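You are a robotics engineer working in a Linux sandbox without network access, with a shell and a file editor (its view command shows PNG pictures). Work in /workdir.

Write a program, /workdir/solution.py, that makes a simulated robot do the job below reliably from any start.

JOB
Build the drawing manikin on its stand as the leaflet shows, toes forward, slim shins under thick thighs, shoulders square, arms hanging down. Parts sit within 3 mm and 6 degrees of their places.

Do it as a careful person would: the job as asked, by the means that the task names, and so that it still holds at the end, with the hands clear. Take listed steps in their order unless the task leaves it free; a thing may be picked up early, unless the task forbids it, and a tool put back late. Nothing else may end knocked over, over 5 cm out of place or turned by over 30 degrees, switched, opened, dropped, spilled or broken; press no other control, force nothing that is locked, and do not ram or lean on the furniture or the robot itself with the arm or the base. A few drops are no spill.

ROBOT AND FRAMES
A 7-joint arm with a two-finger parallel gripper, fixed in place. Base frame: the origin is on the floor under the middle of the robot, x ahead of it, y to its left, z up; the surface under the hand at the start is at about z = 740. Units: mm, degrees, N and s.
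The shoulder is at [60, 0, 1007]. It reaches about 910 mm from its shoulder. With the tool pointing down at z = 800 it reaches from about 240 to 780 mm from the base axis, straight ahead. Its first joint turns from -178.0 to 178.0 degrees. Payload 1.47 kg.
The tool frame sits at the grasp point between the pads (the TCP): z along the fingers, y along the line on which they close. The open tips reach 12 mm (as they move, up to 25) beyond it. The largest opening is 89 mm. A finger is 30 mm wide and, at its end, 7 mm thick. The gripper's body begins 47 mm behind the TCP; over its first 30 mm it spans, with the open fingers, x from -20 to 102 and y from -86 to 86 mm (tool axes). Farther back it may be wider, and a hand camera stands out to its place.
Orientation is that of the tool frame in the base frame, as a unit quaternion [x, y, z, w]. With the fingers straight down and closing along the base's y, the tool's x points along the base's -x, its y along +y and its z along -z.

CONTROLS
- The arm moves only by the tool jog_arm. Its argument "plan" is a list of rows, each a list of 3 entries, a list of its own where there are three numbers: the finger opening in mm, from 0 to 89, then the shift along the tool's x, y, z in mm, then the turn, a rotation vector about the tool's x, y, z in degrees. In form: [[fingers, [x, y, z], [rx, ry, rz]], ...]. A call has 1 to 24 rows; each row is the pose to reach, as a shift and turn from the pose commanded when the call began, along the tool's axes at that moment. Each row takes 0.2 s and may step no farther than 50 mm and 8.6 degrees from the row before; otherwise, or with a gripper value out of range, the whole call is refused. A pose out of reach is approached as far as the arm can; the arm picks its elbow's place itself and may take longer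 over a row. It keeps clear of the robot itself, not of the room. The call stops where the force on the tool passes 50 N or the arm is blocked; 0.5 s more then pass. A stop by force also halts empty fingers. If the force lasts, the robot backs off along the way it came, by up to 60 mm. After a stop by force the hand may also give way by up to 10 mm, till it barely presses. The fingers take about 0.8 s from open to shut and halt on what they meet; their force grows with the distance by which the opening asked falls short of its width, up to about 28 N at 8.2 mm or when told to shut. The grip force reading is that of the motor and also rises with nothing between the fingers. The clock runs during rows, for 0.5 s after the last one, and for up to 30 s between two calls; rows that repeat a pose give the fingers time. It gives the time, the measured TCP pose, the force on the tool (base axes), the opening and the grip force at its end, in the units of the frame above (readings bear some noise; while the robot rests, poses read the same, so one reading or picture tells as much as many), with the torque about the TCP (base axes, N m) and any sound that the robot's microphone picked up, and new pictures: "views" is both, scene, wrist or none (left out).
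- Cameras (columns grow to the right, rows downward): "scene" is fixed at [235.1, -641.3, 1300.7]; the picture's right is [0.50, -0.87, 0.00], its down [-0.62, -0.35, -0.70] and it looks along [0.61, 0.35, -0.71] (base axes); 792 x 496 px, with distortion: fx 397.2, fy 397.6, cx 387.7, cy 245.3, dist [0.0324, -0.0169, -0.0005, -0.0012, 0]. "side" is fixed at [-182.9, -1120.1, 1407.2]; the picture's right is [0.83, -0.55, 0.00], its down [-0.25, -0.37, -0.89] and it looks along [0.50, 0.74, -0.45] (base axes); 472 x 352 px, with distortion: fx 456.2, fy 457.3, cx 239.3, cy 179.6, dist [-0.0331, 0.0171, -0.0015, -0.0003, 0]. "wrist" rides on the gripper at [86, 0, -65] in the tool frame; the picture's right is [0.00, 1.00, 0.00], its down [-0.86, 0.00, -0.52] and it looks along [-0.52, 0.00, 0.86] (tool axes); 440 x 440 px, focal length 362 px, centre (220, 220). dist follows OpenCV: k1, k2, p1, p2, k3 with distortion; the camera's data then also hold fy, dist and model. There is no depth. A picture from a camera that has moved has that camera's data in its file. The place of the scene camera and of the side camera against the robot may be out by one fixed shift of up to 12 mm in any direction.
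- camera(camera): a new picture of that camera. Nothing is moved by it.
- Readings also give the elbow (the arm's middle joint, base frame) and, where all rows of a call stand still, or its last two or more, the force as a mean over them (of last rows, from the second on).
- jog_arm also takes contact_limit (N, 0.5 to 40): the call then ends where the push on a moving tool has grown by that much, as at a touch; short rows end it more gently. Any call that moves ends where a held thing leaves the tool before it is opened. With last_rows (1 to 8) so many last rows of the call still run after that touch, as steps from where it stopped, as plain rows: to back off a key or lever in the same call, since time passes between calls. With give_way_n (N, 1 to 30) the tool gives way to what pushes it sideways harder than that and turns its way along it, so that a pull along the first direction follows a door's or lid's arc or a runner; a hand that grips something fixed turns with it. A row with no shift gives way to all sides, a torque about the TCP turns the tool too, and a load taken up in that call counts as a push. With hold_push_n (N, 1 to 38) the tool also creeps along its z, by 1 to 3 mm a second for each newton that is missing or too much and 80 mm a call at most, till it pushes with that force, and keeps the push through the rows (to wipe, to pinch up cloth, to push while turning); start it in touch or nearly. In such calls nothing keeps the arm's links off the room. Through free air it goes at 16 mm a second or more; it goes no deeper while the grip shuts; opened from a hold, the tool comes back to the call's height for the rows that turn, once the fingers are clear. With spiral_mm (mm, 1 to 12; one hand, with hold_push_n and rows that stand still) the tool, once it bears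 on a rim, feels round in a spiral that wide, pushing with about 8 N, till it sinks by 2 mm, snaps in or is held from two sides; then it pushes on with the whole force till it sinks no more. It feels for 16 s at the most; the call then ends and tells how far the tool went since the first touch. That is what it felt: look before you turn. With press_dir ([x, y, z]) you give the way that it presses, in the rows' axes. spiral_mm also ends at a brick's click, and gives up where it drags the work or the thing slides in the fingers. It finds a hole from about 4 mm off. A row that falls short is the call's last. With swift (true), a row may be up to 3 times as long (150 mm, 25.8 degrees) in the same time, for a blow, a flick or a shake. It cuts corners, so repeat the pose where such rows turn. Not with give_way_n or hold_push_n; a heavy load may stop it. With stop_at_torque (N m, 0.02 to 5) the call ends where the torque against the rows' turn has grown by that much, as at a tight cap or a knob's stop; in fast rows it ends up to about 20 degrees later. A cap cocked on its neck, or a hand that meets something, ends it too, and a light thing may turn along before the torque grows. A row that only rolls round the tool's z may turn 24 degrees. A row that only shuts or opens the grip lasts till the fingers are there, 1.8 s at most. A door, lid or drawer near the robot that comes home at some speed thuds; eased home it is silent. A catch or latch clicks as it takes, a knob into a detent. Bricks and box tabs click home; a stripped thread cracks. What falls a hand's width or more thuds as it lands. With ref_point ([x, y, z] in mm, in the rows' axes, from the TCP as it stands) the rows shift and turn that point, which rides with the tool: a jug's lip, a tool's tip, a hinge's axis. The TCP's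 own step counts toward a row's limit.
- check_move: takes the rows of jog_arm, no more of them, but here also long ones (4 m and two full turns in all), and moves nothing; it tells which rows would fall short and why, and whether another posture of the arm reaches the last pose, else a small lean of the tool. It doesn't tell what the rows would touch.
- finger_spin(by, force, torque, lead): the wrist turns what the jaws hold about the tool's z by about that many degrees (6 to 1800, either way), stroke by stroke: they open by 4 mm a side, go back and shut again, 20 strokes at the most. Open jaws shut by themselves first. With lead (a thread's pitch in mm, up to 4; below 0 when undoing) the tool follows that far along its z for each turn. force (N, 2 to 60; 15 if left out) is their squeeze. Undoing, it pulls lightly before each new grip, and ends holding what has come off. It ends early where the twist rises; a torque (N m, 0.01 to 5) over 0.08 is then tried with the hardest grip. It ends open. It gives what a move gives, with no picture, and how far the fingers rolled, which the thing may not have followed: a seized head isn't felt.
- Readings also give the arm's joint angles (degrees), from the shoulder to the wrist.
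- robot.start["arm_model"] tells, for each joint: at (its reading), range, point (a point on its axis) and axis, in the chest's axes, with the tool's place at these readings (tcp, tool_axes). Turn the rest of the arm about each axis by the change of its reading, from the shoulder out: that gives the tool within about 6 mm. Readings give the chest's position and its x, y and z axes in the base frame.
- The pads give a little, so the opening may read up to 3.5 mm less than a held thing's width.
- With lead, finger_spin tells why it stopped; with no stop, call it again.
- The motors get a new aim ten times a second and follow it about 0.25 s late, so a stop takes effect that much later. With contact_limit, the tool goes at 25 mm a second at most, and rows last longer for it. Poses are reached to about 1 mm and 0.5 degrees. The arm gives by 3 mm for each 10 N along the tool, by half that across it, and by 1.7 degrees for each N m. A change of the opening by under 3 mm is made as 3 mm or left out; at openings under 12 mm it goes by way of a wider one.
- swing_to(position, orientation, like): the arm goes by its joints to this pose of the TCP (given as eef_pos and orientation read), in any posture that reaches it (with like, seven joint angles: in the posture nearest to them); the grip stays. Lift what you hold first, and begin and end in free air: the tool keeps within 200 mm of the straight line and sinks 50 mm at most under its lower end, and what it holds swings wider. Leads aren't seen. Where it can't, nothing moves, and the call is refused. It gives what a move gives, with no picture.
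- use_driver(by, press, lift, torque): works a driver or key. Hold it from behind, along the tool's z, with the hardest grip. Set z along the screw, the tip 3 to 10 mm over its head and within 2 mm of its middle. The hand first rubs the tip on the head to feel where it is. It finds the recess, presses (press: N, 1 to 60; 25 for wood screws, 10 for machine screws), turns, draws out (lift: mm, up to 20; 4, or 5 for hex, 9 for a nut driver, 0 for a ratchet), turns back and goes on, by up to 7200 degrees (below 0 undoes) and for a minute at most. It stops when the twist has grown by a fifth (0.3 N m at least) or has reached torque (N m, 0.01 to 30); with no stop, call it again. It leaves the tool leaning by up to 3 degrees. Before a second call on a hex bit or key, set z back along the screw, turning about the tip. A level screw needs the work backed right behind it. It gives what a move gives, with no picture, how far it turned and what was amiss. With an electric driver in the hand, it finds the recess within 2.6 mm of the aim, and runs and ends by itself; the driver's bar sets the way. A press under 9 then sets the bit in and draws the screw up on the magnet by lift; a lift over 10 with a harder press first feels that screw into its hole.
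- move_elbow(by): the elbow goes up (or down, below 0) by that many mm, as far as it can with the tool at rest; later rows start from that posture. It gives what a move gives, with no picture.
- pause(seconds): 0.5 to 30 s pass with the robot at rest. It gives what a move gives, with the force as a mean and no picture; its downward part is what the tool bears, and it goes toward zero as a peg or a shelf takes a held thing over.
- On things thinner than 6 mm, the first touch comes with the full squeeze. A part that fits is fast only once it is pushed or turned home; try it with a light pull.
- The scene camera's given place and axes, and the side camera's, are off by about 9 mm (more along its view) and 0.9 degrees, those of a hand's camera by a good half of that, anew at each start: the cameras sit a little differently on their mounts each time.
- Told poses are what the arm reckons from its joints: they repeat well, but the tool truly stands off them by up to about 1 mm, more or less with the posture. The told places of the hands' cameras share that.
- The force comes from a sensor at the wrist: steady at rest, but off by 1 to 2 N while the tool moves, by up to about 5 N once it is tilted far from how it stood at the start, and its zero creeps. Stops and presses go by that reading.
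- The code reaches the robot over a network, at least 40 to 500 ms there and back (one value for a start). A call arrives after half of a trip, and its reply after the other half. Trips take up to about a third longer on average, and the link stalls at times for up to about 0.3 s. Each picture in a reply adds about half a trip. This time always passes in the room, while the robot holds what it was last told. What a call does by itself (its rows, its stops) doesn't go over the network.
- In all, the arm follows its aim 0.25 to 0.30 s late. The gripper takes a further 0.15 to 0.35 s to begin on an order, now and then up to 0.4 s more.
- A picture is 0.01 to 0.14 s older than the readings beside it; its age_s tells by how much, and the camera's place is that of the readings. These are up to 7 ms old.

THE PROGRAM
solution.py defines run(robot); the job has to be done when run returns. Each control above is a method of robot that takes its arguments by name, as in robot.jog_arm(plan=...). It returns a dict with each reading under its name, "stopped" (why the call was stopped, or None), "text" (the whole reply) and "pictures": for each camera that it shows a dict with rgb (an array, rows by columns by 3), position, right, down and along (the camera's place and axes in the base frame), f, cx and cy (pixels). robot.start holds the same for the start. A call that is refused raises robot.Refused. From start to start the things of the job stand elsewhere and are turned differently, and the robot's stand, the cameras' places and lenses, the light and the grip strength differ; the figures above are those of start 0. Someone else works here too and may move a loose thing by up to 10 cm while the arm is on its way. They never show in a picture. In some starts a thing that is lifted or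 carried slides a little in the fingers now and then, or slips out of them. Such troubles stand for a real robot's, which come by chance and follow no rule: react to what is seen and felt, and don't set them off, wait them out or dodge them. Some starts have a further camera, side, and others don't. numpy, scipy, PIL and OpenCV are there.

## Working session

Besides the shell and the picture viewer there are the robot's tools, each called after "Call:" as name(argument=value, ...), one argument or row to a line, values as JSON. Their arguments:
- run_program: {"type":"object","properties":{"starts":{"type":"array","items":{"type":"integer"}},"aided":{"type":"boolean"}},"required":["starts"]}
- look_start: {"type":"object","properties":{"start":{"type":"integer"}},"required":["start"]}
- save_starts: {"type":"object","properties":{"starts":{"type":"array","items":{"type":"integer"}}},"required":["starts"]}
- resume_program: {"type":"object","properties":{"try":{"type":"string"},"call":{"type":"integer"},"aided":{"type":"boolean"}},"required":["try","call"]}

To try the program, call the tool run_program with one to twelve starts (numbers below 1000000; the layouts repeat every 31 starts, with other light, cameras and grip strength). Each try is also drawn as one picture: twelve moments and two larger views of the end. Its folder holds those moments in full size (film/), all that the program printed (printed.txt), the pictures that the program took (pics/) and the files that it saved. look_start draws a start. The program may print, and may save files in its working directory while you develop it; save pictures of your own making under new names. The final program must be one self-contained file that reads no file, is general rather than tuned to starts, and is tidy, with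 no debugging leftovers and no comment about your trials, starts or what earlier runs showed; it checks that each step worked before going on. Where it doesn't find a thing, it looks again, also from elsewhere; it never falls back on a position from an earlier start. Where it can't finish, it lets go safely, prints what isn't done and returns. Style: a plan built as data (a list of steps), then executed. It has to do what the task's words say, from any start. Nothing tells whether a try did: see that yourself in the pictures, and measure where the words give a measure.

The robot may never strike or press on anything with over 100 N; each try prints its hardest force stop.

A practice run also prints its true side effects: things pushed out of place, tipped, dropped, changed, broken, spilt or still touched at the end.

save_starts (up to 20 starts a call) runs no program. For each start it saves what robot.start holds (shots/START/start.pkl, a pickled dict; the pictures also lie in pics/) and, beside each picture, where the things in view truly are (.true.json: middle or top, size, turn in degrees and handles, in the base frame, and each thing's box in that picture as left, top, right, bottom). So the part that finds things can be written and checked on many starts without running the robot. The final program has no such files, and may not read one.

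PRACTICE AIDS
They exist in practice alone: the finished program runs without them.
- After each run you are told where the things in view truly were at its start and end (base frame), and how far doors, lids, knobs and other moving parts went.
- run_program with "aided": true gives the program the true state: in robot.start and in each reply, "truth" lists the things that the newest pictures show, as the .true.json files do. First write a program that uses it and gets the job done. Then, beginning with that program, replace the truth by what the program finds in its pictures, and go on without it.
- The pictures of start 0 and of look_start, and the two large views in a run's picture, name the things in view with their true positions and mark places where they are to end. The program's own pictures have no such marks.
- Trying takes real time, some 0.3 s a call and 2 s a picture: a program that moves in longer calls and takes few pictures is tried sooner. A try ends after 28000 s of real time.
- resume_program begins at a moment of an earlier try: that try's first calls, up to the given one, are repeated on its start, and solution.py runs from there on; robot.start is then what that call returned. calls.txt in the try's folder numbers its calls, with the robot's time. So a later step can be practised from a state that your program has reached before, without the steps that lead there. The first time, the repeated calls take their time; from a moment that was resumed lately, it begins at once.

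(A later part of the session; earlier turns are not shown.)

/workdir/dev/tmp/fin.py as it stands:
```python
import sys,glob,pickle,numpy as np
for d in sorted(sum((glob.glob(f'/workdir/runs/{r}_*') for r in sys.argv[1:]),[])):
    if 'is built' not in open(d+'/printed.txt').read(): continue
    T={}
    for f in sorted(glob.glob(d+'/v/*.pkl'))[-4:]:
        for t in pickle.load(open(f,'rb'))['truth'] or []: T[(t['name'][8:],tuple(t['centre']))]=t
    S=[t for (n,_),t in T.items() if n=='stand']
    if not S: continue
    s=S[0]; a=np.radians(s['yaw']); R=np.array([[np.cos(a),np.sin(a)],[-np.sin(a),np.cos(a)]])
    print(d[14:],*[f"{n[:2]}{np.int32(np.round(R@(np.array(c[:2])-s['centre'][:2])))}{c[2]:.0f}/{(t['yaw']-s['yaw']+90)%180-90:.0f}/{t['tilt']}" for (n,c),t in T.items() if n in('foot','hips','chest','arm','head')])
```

```bash
cd /workdir; ls; ls dev dev/src; wc -l dev/src/* solution.py; cat dev/build.py; cd dev; python tmp/fin.py 036
```

```text
dev
pics
runs
shots
solution.py
start0
dev:
base0.py
bench.py
build.py
crop.py
devtail.py
exp0.py
feat0.py
fit0.pkl
fit0.py
kin0.py
lay.py
lib0.py
mont.py
refit.py
rep.py
resume.py
run1.py
rv.py
shape0.py
shapes.json
shapes_out.json
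sheet.py
src
src_029
src_032
tail2.py
tmp
truth.py
up.py
vis.py

dev/src:
1_shapes.py
2_motion.py
3_eye.py
4_grasps.py
5_scout.py
6_builder.py
   301 dev/src/1_shapes.py
   317 dev/src/2_motion.py
   409 dev/src/3_eye.py
   230 dev/src/4_grasps.py
   261 dev/src/5_scout.py
   408 dev/src/6_builder.py
  1954 solution.py
  3880 total
import os,sys,re
src=''.join(open('/workdir/dev/src/'+f).read() for f in sorted(os.listdir('/workdir/dev/src')) if f.endswith('.py'))
if 'final' in sys.argv: src=''.join(l for l in src.splitlines(True) if not l.rstrip().endswith('#D'))
else: src='import os; os.environ["OMP_NUM_THREADS"]=os.environ["OPENBLAS_NUM_THREADS"]="1"\n'*0+src+open('/workdir/dev/devtail.py').read()+(open(sys.argv[1]).read() if len(sys.argv)>1 else '')
compile(src,'s','exec'); open('/workdir/solution.py','w').write(src); print(len(src.splitlines()),'lines')
036_start43 fo[ 20 -12]777/0/0 fo[-20 -13]777/1/0 hi[0 0]967/0/0 ch[0 0]1025/1/0 he[0 0]1075/66/0 ar[-32  -1]975/0/1 ar[32  0]975/1/1
036_start53 fo[ 21 -11]777/1/0 fo[-20 -12]777/1/0 hi[0 0]967/0/0 ch[0 0]1025/0/0 he[0 0]1075/26/0 ar[33  1]975/0/1 ar[-31   1]975/2/1
036_start54 fo[ 21 -11]777/2/0 fo[-19 -11]777/1/0 hi[0 1]967/0/0 ch[0 1]1025/2/0 he[1 0]1075/19/0 ar[-32   1]975/0/1 ar[33  2]975/2/1
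036_start55 fo[-19 -12]777/0/0 fo[ 21 -13]777/0/0 hi[0 0]967/-1/0 ch[0 0]1025/0/0 he[0 0]1075/79/0 ar[-32   0]975/-1/1 ar[32  0]975/-1/1
036_start57 fo[-19  12]777/-1/0 fo[21 12]777/1/0 hi[0 0]967/0/0 ch[1 0]1025/0/0 he[1 0]1075/87/0 ar[32  0]975/1/1 ar[-31   0]975/2/1
036_start58 fo[ 20 -12]777/0/0 fo[-20 -12]777/0/0 hi[1 0]967/-1/0 ch[1 0]1025/-1/0 he[1 0]1075/-75/0 ar[32  0]975/-1/1 ar[-31   0]975/0/1
036_start59 fo[20 12]777/1/0 fo[-20  12]777/0/0 hi[0 0]967/1/0 ch[0 0]1025/1/0 he[0 0]1075/-88/0 ar[32  2]975/0/1 ar[-31   0]975/2/1
036_start60 fo[-21 -12]777/0/0 fo[ 20 -12]777/1/0 hi[0 0]967/-1/0 ch[0 0]1025/1/0 he[0 0]1075/0/0 ar[-32   1]975/-1/1 ar[31  0]975/0/1
036_start62 fo[19 11]777/0/0 fo[-20  12]777/0/0 hi[-1 -1]967/0/0 ch[0 0]1025/2/0 he[-1 -1]1075/-42/0 ar[31  2]975/2/1 ar[-33  -1]975/2/1
036_start66 fo[-21  12]777/0/0 fo[19 12]777/0/0 hi[0 0]967/0/0 ch[0 0]1025/0/0 he[0 0]1075/89/0 ar[32  0]975/0/1 ar[-31  -2]975/0/1
036_start67 fo[-19 -11]777/0/0 fo[ 21 -12]777/0/0 hi[1 0]967/-1/0 ch[0 0]1025/1/0 he[0 1]1075/-6/0 ar[-30   0]975/0/1 ar[33  0]975/2/0
036_start71 fo[ 21 -12]777/0/0 fo[-20 -12]777/1/0 hi[1 1]967/1/0 ch[0 0]1025/2/0 he[1 1]1075/-25/0 ar[-31  -1]975/2/1 ar[33  1]975/1/1
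```

```bash
cd /workdir/dev/src; cat 1_shapes.py 2_motion.py
```

```text
"""Builds the drawing manikin on its stand.

Every part is found by fitting its outline to pictures of the wrist camera, on the
board and again in the fingers. PLAN lists the leaflet's steps; run() executes them.
Units are mm, degrees and N; a pose is a 4 x 4 matrix.
"""
from collections import Counter, namedtuple
from functools import cache
from itertools import permutations, product

import cv2
import numpy as np
from numpy.linalg import inv, norm
from scipy.ndimage import gaussian_filter1d
from scipy.sparse.csgraph import dijkstra
from scipy.spatial import ConvexHull, KDTree
from scipy.spatial.distance import cdist
from scipy.spatial.transform import Rotation

# ------------------------------------------------------------------------------- plan

# A place is x, y, z and a turn in the figure's frame: x along the stand's pins, toes
# towards -y, z up from the board. "on" names the pins' owners, "depth" is the pins' length.
Step = namedtuple("Step", "name action part place on depth", defaults=(None, None, (), 0))

PLAN = [
    Step("free hand", "free_hand"),
    Step("overview", "take_stock"),
    Step("stand", "set_stand"),
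    Step("upright", "set_upright"),
    Step("left foot", "stack", "foot", (20, 0, 20, 0), ["stand"], 30),
    Step("right foot", "stack", "foot", (-20, 0, 20, 0), ["stand"], 30),
    Step("left shin", "stack", "shin", (20, 0, 36, 0), ["stand"], 14),
    Step("right shin", "stack", "shin", (-20, 0, 36, 0), ["stand"], 14),
    Step("left thigh", "stack", "thigh", (20, 0, 106, 0), ["left shin"], 14),
    Step("right thigh", "stack", "thigh", (-20, 0, 106, 0), ["right shin"], 14),
    Step("hips", "stack", "hips", (0, 0, 184, 0), ["left thigh", "right thigh"], 14),
    Step("waist ball", "stack", "waist ball", (0, 0, 218, 0), ["hips"], 34),
    Step("chest", "stack", "chest", (0, 0, 238, 0), ["hips"], 14),
    Step("head", "stack", "head", (0, 0, 300, 0), ["chest"], 14),
    Step("left arm", "hang", "arm", (40.7, 0, 158.3, 0), ["chest"], 17),
    Step("right arm", "hang", "arm", (-40.7, 0, 158.3, 180), ["chest"], 17),
    Step("last look", "inspect"),
]
TRIES = 6

TABLE_Z = 740.0
BOARD_SIZE = np.array([880.0, 320.0])
BOARD_THICKNESS = 9.0
STAND_TOP = 20.0
WALL = 630.0    # a wall stands at least this far left of the board's middle
MAST = np.array([-105.0, 175.0, TABLE_Z])   # the foot of the post on the robot's pedestal
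CLEAR = 100.0   # no loose part is taller; the hand travels above this height


class Trouble(Exception):
    """A step did not work out; it may be tried again."""


# --------------------------------------------------------------------------- geometry

X, Y, Z = np.eye(3)
RANDOM = np.random.default_rng(0)


def unit(v):
    return v / norm(v, axis=-1, keepdims=True)


def shift(*offset):
    offset = np.asarray(offset[0] if len(offset) == 1 else offset, float)
    pose = np.tile(np.eye(4), offset.shape[:-1] + (1, 1))
    pose[..., :3, 3] = offset
    return pose


def turn(vector):
    vector = np.asarray(vector, float)
    pose = np.tile(np.eye(4), vector.shape[:-1] + (1, 1))
    pose[..., :3, :3] = Rotation.from_rotvec(vector, degrees=True).as_matrix()
    return pose


def motion(change):
    return shift(change[:3]) @ turn(change[3:])


def turn_vector(pose):
    return Rotation.from_matrix(pose[..., :3, :3]).as_rotvec(degrees=True)


def turn_between(a, b):
    """The shortest turn that takes direction a to direction b."""
    axis = np.cross(a, b)
    if norm(axis) < 1e-9:
        return turn(X * (0 if a @ b > 0 else 180))
    return turn(unit(axis) * np.degrees(np.arctan2(norm(axis), a @ b)))


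def angle(a, b):
    return np.degrees(np.arccos(np.clip((unit(a) * unit(b)).sum(-1), -1, 1)))


def heading(v):
    return np.degrees(np.arctan2(v[..., 1], v[..., 0]))


def wrap(degrees, period=360):
    return (degrees + period / 2) % period - period / 2


def origin(pose):
    return pose[..., :3, 3]


def axis(pose, index):
    return pose[..., :3, index]


def carry(pose, points):
    if np.ndim(points) == 1:
        return pose[..., :3, :3] @ points + origin(pose)
    return points @ np.swapaxes(pose[..., :3, :3], -1, -2) + pose[..., None, :3, 3]


def about(frame, change):
    """A change given in the axes of a frame, as a change in the base frame."""
    return frame @ change @ inv(frame)


def level(pose):
    """The pose turned upright about its origin."""
    return about(shift(origin(pose)), turn_between(axis(pose, 2), Z)) @ pose


def placed(step):
    """The pose that the step's part is to have in the figure's frame."""
    return shift(step.place[:3]) @ turn(Z * step.place[3])


def plane(frame, half_size, spacing):
    """A grid of points in the frame's x-y plane."""
    x, y = (np.arange(-half, half + 1, spacing) for half in half_size)
    return carry(frame, np.stack(np.meshgrid(x, y, 0, indexing="ij"), -1)[:, :, 0])


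def thinned(points, spacing):
    return points[np.unique(np.round(points / spacing), axis=0, return_index=True)[1]]


# ------------------------------------------------------------------------------ parts

WOOD, WALNUT, STEEL, HOLE = range(4)
CIRCLE = np.array([(np.cos(a), np.sin(a), 0) for a in np.arange(32) * np.pi / 16])

# A grip: the point to hold, the closing directions (degrees from the part's x), the
# width there, how far the finger tips should pass the point, a cost, how far the fingers
# may be pitched about their closing line, and how far aside from the point they may be.
Grip = namedtuple("Grip", "point directions width bite cost pitches asides",
                  defaults=(0, range(-105, 106, 15), (0, 9, -9)))
ALL_ROUND = tuple(range(0, 360, 15))


def lathe(profile, depth=1.0, material=WOOD, place=np.eye(4)):
    """Convex slices of a turned body; the profile lists heights and radii."""
    rings = [carry(place, CIRCLE * (r, r * depth, 0) + z * Z) for z, r in profile]
    return [(np.vstack(pair), material) for pair in zip(rings, rings[1:])]


def pin(root, tip, place=np.eye(4)):
    return lathe([(root, 2.95), (tip - 1.8, 2.95), (tip, 1.85)], 1, STEEL, place)


def skin(points):
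    """Points spread over the surface of a convex piece."""
    triangles = points[ConvexHull(points).simplices]
    areas = norm(np.cross(*(triangles[:, 1:] - triangles[:, :1]).transpose(1, 0, 2)), axis=1)
    chosen = RANDOM.choice(triangles, int(areas.sum() / 12), p=areas / areas.sum())
    return (chosen * RANDOM.dirichlet((1, 1, 1), len(chosen))[..., None]).sum(1)


def hole(centre, outward):
    return [(carry(shift(centre) @ turn_between(Z, outward), CIRCLE * 3.05), outward)]


class Shape:
    """A part as convex pieces in its own frame, z up from its foot.

    rests: roughly the directions that can point up while it lies or stands on a flat top.
    turns: the turns about its z that leave it the same.
    tipped: more directions that may point up as it is let go, so that it tips into a rest.
    """

    def __init__(self, name, pieces, grips, rests, turns=ALL_ROUND, holes=(), tipped=()):
        self.name, self.pieces, self.grips, self.holes = name, pieces, grips, holes
        self.turns, self.round, self.tipped = turns, turns == ALL_ROUND, np.array(tipped)
        self.points = np.vstack([points for points, _ in pieces])
        solids = [points for points, material in pieces if material in (WOOD, WALNUT)]
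        volumes = [ConvexHull(points).volume for points in solids]
        self.volume = sum(volumes)
        self.centre = np.average([p.mean(0) for p in solids], axis=0, weights=volumes)
        self.cloud = thinned(np.vstack([self.points] + [skin(points) for points, _ in pieces]), 4)
        self.box = np.array([[self.points.min(0), self.points.max(0)]])
        spread = RANDOM.uniform(*self.box[0], (1500, 3))
        faces = [ConvexHull(points).equations for points in solids]
        inside = np.any([(spread @ f[:, :3].T + f[:, 3]).max(1) < 0 for f in faces], axis=0)
        self.core = spread[inside][:120]
        self.tips = [points[32:].mean(0) for points, material in pieces if material == STEEL][1::2]
        faces = -ConvexHull(self.points).equations[:, :3]
        self.rests = [faces[np.argmax(faces @ rest)] for rest in rests]

    def resting(self, up, yaw, x, y, floor):
        """The pose in which the part rests with its centre over x, y."""
        pose = turn(Z * yaw) @ turn_between(up, Z)
        centre = pose[:3, :3] @ self.centre
        return shift(x - centre[0], y - centre[1], floor - (self.points @ up).min()) @ pose


FOOT = np.array([(6.5, 11.4, 0), (9.3, 4.7, 0), (10.1, -23.5, 0), (5.4, -35.2, 0),
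                 (6.6, 11.9, 11.6), (9.1, 7.2, 13.8), (9.4, -10.2, 12.6), (10.5, -23.7, 8.3),
                 (4.9, -35, 4.2), (6.3, 8.1, 16), (6.8, 5.8, 16), (7.7, -7.5, 16)])
SHOULDER = np.array([31.4, 0, 47.0])    # the hole in the chest
ARM_PIN = np.array([-27.0, 0, 126.55])  # the tip of an arm's pin
ELBOW = np.array([0, 0, 73.0])          # where the fingers fit between arm and waist

SHAPES = {shape.name: shape for shape in [
    Shape("stand",
          lathe([(0, 52.6), (3.4, 57.7), (12.2, 58.1), (20, 52.2)], material=WALNUT)
          + pin(20, 50, shift(20, 0, 0)) + pin(20, 50, shift(-20, 0, 0)),
          [Grip((0, 0, 38), (0, 180), 46, 13)], [Z], turns=(0, 180)),
    Shape("foot", [(np.vstack([FOOT, FOOT * (-1, 1, 1)]), WOOD)],
          [Grip((0, 9, 6), (0, 180), 19.7, 3, pitches=range(-30, 31, 15), asides=[0]),
           Grip((0, 0, 6), (0, 180), 20.4, 3, cost=35, asides=[0]),
           Grip((0, -10, 7), (0, 180), 21, 4, cost=60, pitches=range(-180, 180, 15)),
           Grip((0, -11.5, 3), (90, 270), 47, 4, cost=70)],
          [Z, X, -X, -Y, (0, 0.4, -1)], turns=(0,),
          holes=hole((0, 0, 16), Z) + hole((0, 0, 0), -Z),
          tipped=[(0.6, 0, 0.8), (-0.6, 0, 0.8), (0, 0.8, 0.6), (0, -0.6, 0.8)]),
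    Shape("shin",
          lathe([(0, 6.85), (3.4, 7.95), (44.6, 10.95), (49.3, 10.45), (57.3, 7.85), (62.8, 9.7),
                 (66.9, 9.1), (70, 6.9)]) + pin(70, 84),
          [Grip((0, 0, 46), ALL_ROUND, 22, 10)], [Z, (1, 0, 0.07)]),
    Shape("thigh",
          lathe([(0, 8.85), (3.55, 10), (49.9, 14.2), (54.1, 13.65), (61.9, 10.1), (68.7, 12.4),
                 (74.2, 11.6), (78, 8.9)]) + pin(78, 92),
          [Grip((0, 0, 51), ALL_ROUND, 28.5, 10)], [Z, (1, 0, 0.09)]),
    Shape("hips",
          lathe([(0, 30.6), (2.3, 33.8), (4, 35.1), (19.4, 32.7), (34, 23.4)], 0.586) + pin(34, 68),
          [Grip((0, 0, 9), (90, 270), 40, 6), Grip((0, 0, 19), (90, 270), 39, 5, cost=30),
           Grip((0, 0, 8), (0, 180), 69, 5, cost=40)],
          [Z, (0, 1, -0.1)], turns=(0, 180)),
    Shape("waist ball", lathe([(0, 10.7), (4.9, 15.35), (14.6, 15.5), (20, 11.2)]),
          [Grip((0, 0, 10), ALL_ROUND, 31, 7)], [Z, X],
          holes=hole((0, 0, 20), Z) + hole((0, 0, 0), -Z)),
    Shape("chest",
          lathe([(0, 19.6), (2.4, 22.5), (10, 25.3), (35.6, 31.6), (40.7, 31.8), (53.7, 31.45),
                 (62, 20.4)], 0.648) + pin(62, 76),
          [Grip((0, 0, 44), (90, 270), 40.5, 16), Grip((0, 0, 44), (0, 180), 63, 12, cost=40)],
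          [Z, (0, 1, 0.16)], turns=(0, 180),
          holes=hole(SHOULDER, X) + hole(SHOULDER * (-1, 1, 1), -X)),
    Shape("head",
          lathe([(0, 8), (9.8, 7.6), (15.9, 11.9), (31.6, 15.85), (36.7, 15.9), (44.9, 13.85),
                 (47.6, 12.1), (53, 5.3)]),
          [Grip((0, 0, 34), ALL_ROUND, 32, 10)], [Z, (1, 0, 0.25)]),
    Shape("arm",
          lathe([(0, 2.2), (6, 6.75), (15.4, 7.25), (24, 5.2), (55.1, 8.35), (59.3, 8.15),
                 (67.8, 6.2), (72.9, 7.5), (78.2, 6.6), (107.5, 9.45), (117.8, 7.65),
                 (125.1, 10.2), (128, 10.2), (132.9, 8.65), (136.5, 3.1)])
          + pin(9.5, -ARM_PIN[0], shift(0, 0, ARM_PIN[2]) @ turn(-90 * Y)),
          [Grip(ELBOW, (15, 165), 16.5, 5, 0, range(60, 121, 15), [0]),
           Grip(ELBOW, (0, 180), 16.5, 5, 20, range(60, 121, 15), [0]),
           Grip(ELBOW, [90], 16.5, 6, 50, range(30, 91, 15), [0]),
           Grip(ELBOW, [270], 16.5, 6, 50, range(-90, -29, 15), [0]),
           Grip((0, 0, 12), range(165, 376, 15), 14.3, 5, 70, range(60, 121, 15))]
          + [Grip((0, 0, z), range(150, 391, 15), width, 5, 50, range(45, 136, 15))
             for z, width in ((45, 16.5), (73, 16.5), (100, 18.7))],
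          [(0, 1, 0.03), (0, -1, 0.03)], turns=(0,),
          tipped=[(-0.5, 0.866, 0.03), (-0.5, -0.866, 0.03), (0, 0.3, -0.954), (0, -0.3, -0.954)]),
]}


class Thing:
    """A part and its pose; home is its pose in the figure's frame once it is mounted."""

    def __init__(self, shape, pose):
        self.shape, self.pose, self.home = shape, pose, None
        self.match = self.marks = self.support = self.missed = 0

    def point(self, local):
        return carry(self.pose, local)

    def centre(self):
        return self.point(self.shape.centre)

    def is_arm(self):
        return self.shape.name == "arm"

    def up(self):
        """The direction in the part's own frame that points up."""
        return self.pose[2, :3]



# ----------------------------------------------------------------------------- motion

DOWN = turn(180 * Y)    # the fingers straight down
OPEN = 88.0


def finger_tip(opening):
    """How far the finger tips reach beyond the TCP."""
    return np.sqrt(55 ** 2 - (opening / 2 - 9) ** 2) - 30


def gripper_boxes(opening):
    """Low and high corners of the gripper's parts on the tool's +y side, fingers first."""
    half, tip = opening / 2, finger_tip(opening)
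    return np.array([
        [(-15, half, tip - 42), (15, half + 7, tip)],
        [(-9, half + 7, tip - 45), (9, half + 13, tip - 9)],
        [(-10, half + 2, tip - 60), (10, half + 27, tip - 35)],
        [(-12, half / 2 + 8, -95), (12, 54 + 0.77 * half, tip - 49)],
        [(-22, 0, -75), (22, 47, -45)],
        [(-58, 0, -128), (-30, 25, -72)],
        [(35, 0, -133), (93, 11, -72)],
        [(65, 0, -98), (107, 19, -49)],
        [(-42, 0, -160), (42, 56, -72)]])


def corners(boxes):
    return np.vstack([list(product(*box.T)) for box in boxes])


def folded(points):
    """Points in the tool's frame, mirrored to its +y side."""
    return np.where([0, 1, 0], np.abs(points), points)


def box_distance(points, boxes):
    """The least distance between any of the points and any of the boxes."""
    points, (low, high) = points.T.copy()[:, None], boxes.transpose(1, 2, 0)[..., None]
    beyond = np.maximum(low - points, points - high)
    return (norm(np.maximum(beyond, 0), axis=0) + np.minimum(beyond.max(0), 0)).min(initial=99)


class Reach:
    """The arm's kinematics. Its postures keep the elbow upright, the third joint at 0."""

    FREE = [0, 1, 3, 4, 5]
    WRISTS = [(0, 70), (80, 80), (-80, 80), (0, -50)]

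    def __init__(self, start):
        model = start["arm_model"]
        chest, tool = shift(start["chest position"]), shift(model["tcp"])
        chest[:3, :3] = np.transpose(start["chest axes"])
        tool[:3, :3] = Rotation.from_matrix(np.transpose(model["tool_axes"])).as_matrix()
        self.at, self.limits = np.array(model["at"]), np.array(model["range"]) + (7, -7)
        self.points = carry(chest, np.array(model["point"]))
        self.axes = unit(np.array(model["axis"])) @ chest[:3, :3].T
        self.tool, self.shoulder = chest @ tool, self.points[0]

    def forward(self, joints):
        """The tool's poses, and the joints' points and axes, for rows of joint angles."""
        link, points, axes = np.eye(4), [], []
        for point, direction, change in zip(self.points, self.axes, (joints - self.at).T):
            link = link @ shift(point) @ turn(np.outer(change, direction)) @ shift(-point)
            points.append(carry(link, point))
            axes.append(link[:, :3, :3] @ direction)
        return link @ self.tool, np.stack(points, 1), np.stack(axes, 1)

    def near(self, poses, seeds):
        """The joint angles for the poses nearest to the seeds; NaN where there are none."""
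        joints = np.nan_to_num(np.broadcast_to(seeds, (len(poses), 7)), nan=30.0)
        for _ in range(25):
            tool, points, axes = self.forward(joints)
            tcp, along = origin(tool), axis(tool, 2)
            miss = np.hstack([(origin(poses) - tcp) / 300, axis(poses, 2) - along])
            if np.abs(miss).max(initial=0) < 1e-4:
                break
            rates = np.concatenate([np.cross(axes, tcp[:, None] - points) / 300,
                                    np.cross(axes, along[:, None])], 2)[:, self.FREE]
            square = rates @ rates.transpose(0, 2, 1) + 1e-4 * np.eye(5)
            step = np.linalg.solve(square, rates @ miss[..., None])[..., 0]
            step /= np.maximum(1, np.abs(step).max(1, keepdims=True) / 0.4)
            joints[:, self.FREE] += np.degrees(step)
            joints = np.clip(joints, *self.limits.T)
        joints[:, 6] = wrap(joints[:, 6] + turn_vector(inv(tool) @ poses)[:, 2])
        good = ((np.abs(miss).max(1) < 1e-3) & (np.abs(joints[:, 6]) < self.limits[6, 1])
                & (norm(points[:, 5] - self.shoulder, axis=1) < 635))
        return np.where(good[:, None] & np.isfinite(seeds), joints, np.nan)

    def solve(self, poses):
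        joints = np.full((len(poses), 7), np.nan)
        wrists = origin(poses) - 200 * axis(poses, 2) - self.shoulder
        for roll, pitch in self.WRISTS:
            left = np.isnan(joints[:, 0]) & (norm(wrists, axis=1) < 750)
            if left.any():
                seeds = np.tile([0.0, 0, 0, 120, roll, pitch, 0], (left.sum(), 1))
                seeds[:, 0] = heading(wrists[left])
                joints[left] = self.near(poses[left], seeds)
        return joints

    def follow(self, poses, joints):
        """Like near, for a short straight move: no joint may have to jump."""
        result = self.near(poses, joints)
        return np.where((np.abs(result - joints).max(1) < 45)[:, None], result, np.nan)

    def strain(self, joints):
        """A cost for a joint near its limit, a straight elbow, a straight or flipped wrist."""
        margins = np.hstack([joints - self.limits[:, 0], self.limits[:, 1] - joints,
                             np.abs(joints[:, 3:4]) - 25, np.abs(joints[:, 5:6]) - 5])
        return np.maximum(15 - margins, 0).sum(1) + 20 * (joints[:, 5] < 0)


class Room:
    """What is known of the surroundings, and how much space a pose leaves."""

    def __init__(self, reach):
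        self.reach, self.things, self.studs = reach, [], np.empty((0, 3))
        self.board = self.leaflet = self.fixed = self.stand = None
        self.robot = np.vstack([CIRCLE * 75 + reach.shoulder + z * Z for z in range(-270, 80, 20)]
                               + [CIRCLE[::2] * 35 + MAST + z * Z for z in range(0, 800, 25)])

    def set_board(self, board):
        """The board's y points away from the robot; the leaflet leans behind it."""
        along, up = np.mgrid[-270:271:15, 0:271:15].reshape(2, -1)
        behind = np.maximum(208 - 0.17 * np.abs(along), 180) + 0.36 * up
        self.leaflet = carry(board, np.column_stack([along, behind, up - BOARD_THICKNESS]))
        wall = plane(board @ shift(-WALL, -100, 350) @ turn(90 * Y), (350, 450), 25).reshape(-1, 3)
        self.board, self.fixed = board, np.vstack([self.leaflet, wall, self.robot])

    def beyond_board(self, points):
        return (np.abs(carry(inv(self.board), points)[..., :2]) - BOARD_SIZE / 2).max(-1)

    def floor(self, points):
        """The height of the table, the board or the stand under the points."""
        height = origin(self.board)[2] - BOARD_THICKNESS * (self.beyond_board(points) > 2)
        if self.stand is None:
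            return height
        return height + STAND_TOP * (norm((points - origin(self.stand.pose))[..., :2], axis=-1) < 53)

    def settle(self, thing):
        """Gives a part that was let go the pose in which it comes to rest."""
        lowest = min(carry(thing.pose, thing.shape.points), key=lambda point: point[2])
        righting = turn_between(axis(thing.pose, 2), Z) if thing.up()[2] > 0.5 else np.eye(4)
        thing.pose = shift(*lowest[:2], self.floor(thing.centre())) @ righting @ shift(-lowest) @ thing.pose

    def obstacles(self, but=()):
        clouds = [carry(thing.pose, thing.shape.cloud) for thing in self.things if thing not in but]
        return np.vstack([self.fixed, self.studs] + clouds)

    def gripper_space(self, poses, opening, obstacles, load=None):
        """The gap between the obstacles and the gripper with its load (thing, pose in it)."""
        boxes, space = gripper_boxes(opening), np.empty(len(poses))
        for i, distances in enumerate(cdist(carry(poses, -60 * Z), obstacles)):
            local = carry(inv(poses[i]), obstacles[distances < (210 if load else 160)])
            space[i] = box_distance(folded(local), boxes)
            if load:
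                space[i] = min(space[i], box_distance(carry(inv(load[1]), local), load[0].shape.box))
        return space

    def floor_space(self, poses, opening, load=None):
        points = corners(gripper_boxes(opening))
        points = [points, points * (1, -1, 1)]
        if load:
            points.append(carry(load[1], load[0].shape.cloud[::4]))
        points = carry(poses, np.vstack(points))
        return (points[..., 2] - self.floor(points)).min(1)

    def arm_space(self, joints, obstacles):
        """The gap around the wrist and the forearm, taken as a chain of balls.

        The upper arm and the elbow's bulge come near nothing but the mast.
        """
        tool, points, axes = self.reach.forward(joints)
        elbow, wrist, flange = points[:, 3], points[:, 5], origin(tool) - 175 * axis(tool, 2)
        hub = flange - 75 * axis(tool, 2)
        balls = [(flange, 48), ((flange + hub) / 2, 52), (hub, 58), (wrist, 65)]
        balls += [(wrist + (elbow - wrist) * t, 65) for t in (0.2, 0.4, 0.6, 0.8, 1)]
        centres, radii = np.stack([c for c, _ in balls], 1), np.array([r for _, r in balls])
        gaps = KDTree(obstacles).query(centres)[0]
        gaps = (np.minimum(gaps, centres[..., 2] - origin(self.board)[2]) - radii).min(1)
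        upper = [*np.linspace(points[:, 1], elbow, 7), elbow - 40 * axes[:, 3]]
        return np.minimum(gaps, norm((upper - MAST)[..., :2], axis=2).min(0) - 100)

    def space(self, joints, opening, obstacles, load=None):
        """The least gap in each posture; far below zero where there is no posture."""
        space, known = np.full(len(joints), -99.0), np.isfinite(joints[:, 0])
        if known.any():
            poses = self.reach.forward(joints[known])[0]
            space[known] = np.min([self.gripper_space(poses, opening, obstacles, load),
                                   self.floor_space(poses, opening, load),
                                   self.arm_space(joints[known], obstacles)], axis=0)
        return space

    def route(self, start, goal, opening, load=None):
        """Postures from start to goal that free straight moves of the joints connect."""
        obstacles = thinned(self.obstacles(but=load[:1] if load else ()), 8)
        ends = np.array([start, goal])
        end_poses = self.reach.forward(ends)[0]
        end_space = self.space(ends, opening, obstacles, load)
        lowest = min(CLEAR, *self.floor_space(end_poses, opening, load)) - 15

        def free(joints):
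            poses = self.reach.forward(joints)[0]
            away = norm(origin(poses)[:, None] - origin(end_poses), axis=2)
            needed = np.minimum(25, (end_space - 2 + 0.15 * away).min(1))
            return ((self.space(joints, opening, obstacles, load) > needed)
                    & (self.floor_space(poses, opening, load) > lowest))

        def clear(a, b):
            return free(np.linspace(a, b, 3 + int(np.abs(b - a) @ (.7, .7, .5, .6, .3, .4, .15))))

        if clear(start, goal).all():
            return [start, goal]
        nodes = [self.reach.near(shift(lift * Z - back * axis(end_poses, 2)) @ end_poses, ends)
                 for lift in (0, 60, 140, 240) for back in (0, 60, 140) if lift or back]
        nodes.append(start + (goal - start) * RANDOM.uniform(0, 1, (160, 1))
                     + RANDOM.normal((0, -15, 0, 0, 0, 0, 0), (20, 20, 0, 25, 10, 25, 0), (160, 7)))
        nodes = np.clip(np.vstack(nodes), *self.reach.limits.T)
        nodes = nodes[np.isfinite(nodes[:, 0])]
        nodes = np.vstack([ends, nodes[free(nodes)]])
        lengths = 15 + norm((nodes[:, None] - nodes) * (1, 1, 1, 1, .5, .7, .2), axis=2)
        lengths[0, 1], checked = np.inf, set()
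        for _ in range(400):
            before, path = dijkstra(lengths, indices=0, return_predecessors=True)[1], [1]
            if before[1] < 0:
                break
            while path[0]:
                path.insert(0, before[path[0]])
            for a, b in zip(path, path[1:]):
                if (a, b) not in checked and not clear(nodes[a], nodes[b]).all():
                    lengths[a, b] = np.inf
                    lengths[[a, b]] += 8
                    break
                checked.add((a, b))
            else:
                return list(nodes[path])
        raise Trouble("there is no free way for the arm")


class Hand:
    """The robot's moves. aim is the pose last commanded, pose the one measured.

    load is the part in the fingers with its pose in the tool's frame; gripped is that
    pose as it was when the fingers closed, or when the part was last seen to have slid.
    """

    def __init__(self, robot, room):
        self.robot, self.room, self.load, self.gripped = robot, room, None, None
        self.aim = self.pose = self.joints = self.width = None
        self._read(robot.start)
        self.opening = min(self.width, OPEN)

    def _read(self, reply):
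        """Takes in the readings; tells whether the move fell short of the aim."""
        before, self.width = self.width, reply["gripper_width"]
        self.joints, self.pose = np.array(reply["joint angles"]), shift(reply["eef_pos"])
        self.pose[:3, :3] = Rotation.from_quat(reply["orientation"]).as_matrix()
        short = self.aim is None or reply["stopped"] or norm(origin(self.aim - self.pose)) > 4
        if short:
            self.aim = self.pose
        if self.load:
            self.load[0].pose = self.pose @ self.load[1]
            if self.width < before - 5:
                raise Trouble(f"the {self.load[0].shape.name} slipped in the fingers")
        return bool(short)

    def glide(self, goal, step=30.0, touch=None):
        """Moves straight to the goal; tells whether a touch or a stop ended the move."""
        options = {"contact_limit": touch} if touch else {}
        while True:
            change = inv(self.aim) @ goal
            change = np.concatenate([origin(change), turn_vector(change)])
            count = int(max(norm(change[:3]) / step, norm(change[3:]) / 6)) + 1
            rows = np.outer(np.arange(1, min(count, 24) + 1) / count, change)
            plan = [[float(self.opening), row[:3].tolist(), row[3:].tolist()] for row in rows]
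            reply = self.robot.jog_arm(plan=plan, **options)
            self.aim = self.aim @ motion(rows[-1])
            short = self._read(reply)
            if short or count <= 24:
                return short

    def move(self, goal, step=30.0, touch=None):
        if self.glide(goal, step, touch):
            raise Trouble("the hand was stopped on its way")

    def grip(self, opening):
        self.opening = opening
        self.glide(self.aim)

    def rest(self):
        self._read(self.robot.pause(seconds=0.5))

    def travel(self, joints):
        """Goes through free air to a posture."""
        route = self.room.route(self.joints, joints, self.width, self.load)
        for a, b in zip(route, route[1:]):
            count = int(np.max(np.abs(b - a) / (55, 35, 35, 35, 55, 45, 170))) + 1
            for posture in np.linspace(a, b, count + 1)[1:]:
                self.swing(posture)

    def swing(self, joints, splits=2):
        """Goes straight to a posture; in halves, or at last by rows, if the robot refuses."""
        goal = self.room.reach.forward(joints[None])[0][0]
        orientation = Rotation.from_matrix(goal[:3, :3]).as_quat()
        try:
            reply = self.robot.swing_to(position=origin(goal).tolist(),
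                                        orientation=orientation.tolist(), like=joints.tolist())
        except self.robot.Refused:
            note("refused", self.joints, joints)  #D
            if not splits:
                return self.move(goal)
            self.swing((self.joints + joints) / 2, splits - 1)
            return self.swing(joints, splits - 1)
        self.aim = goal
        if self._read(reply):
            raise Trouble("the arm was stopped on its way")
```

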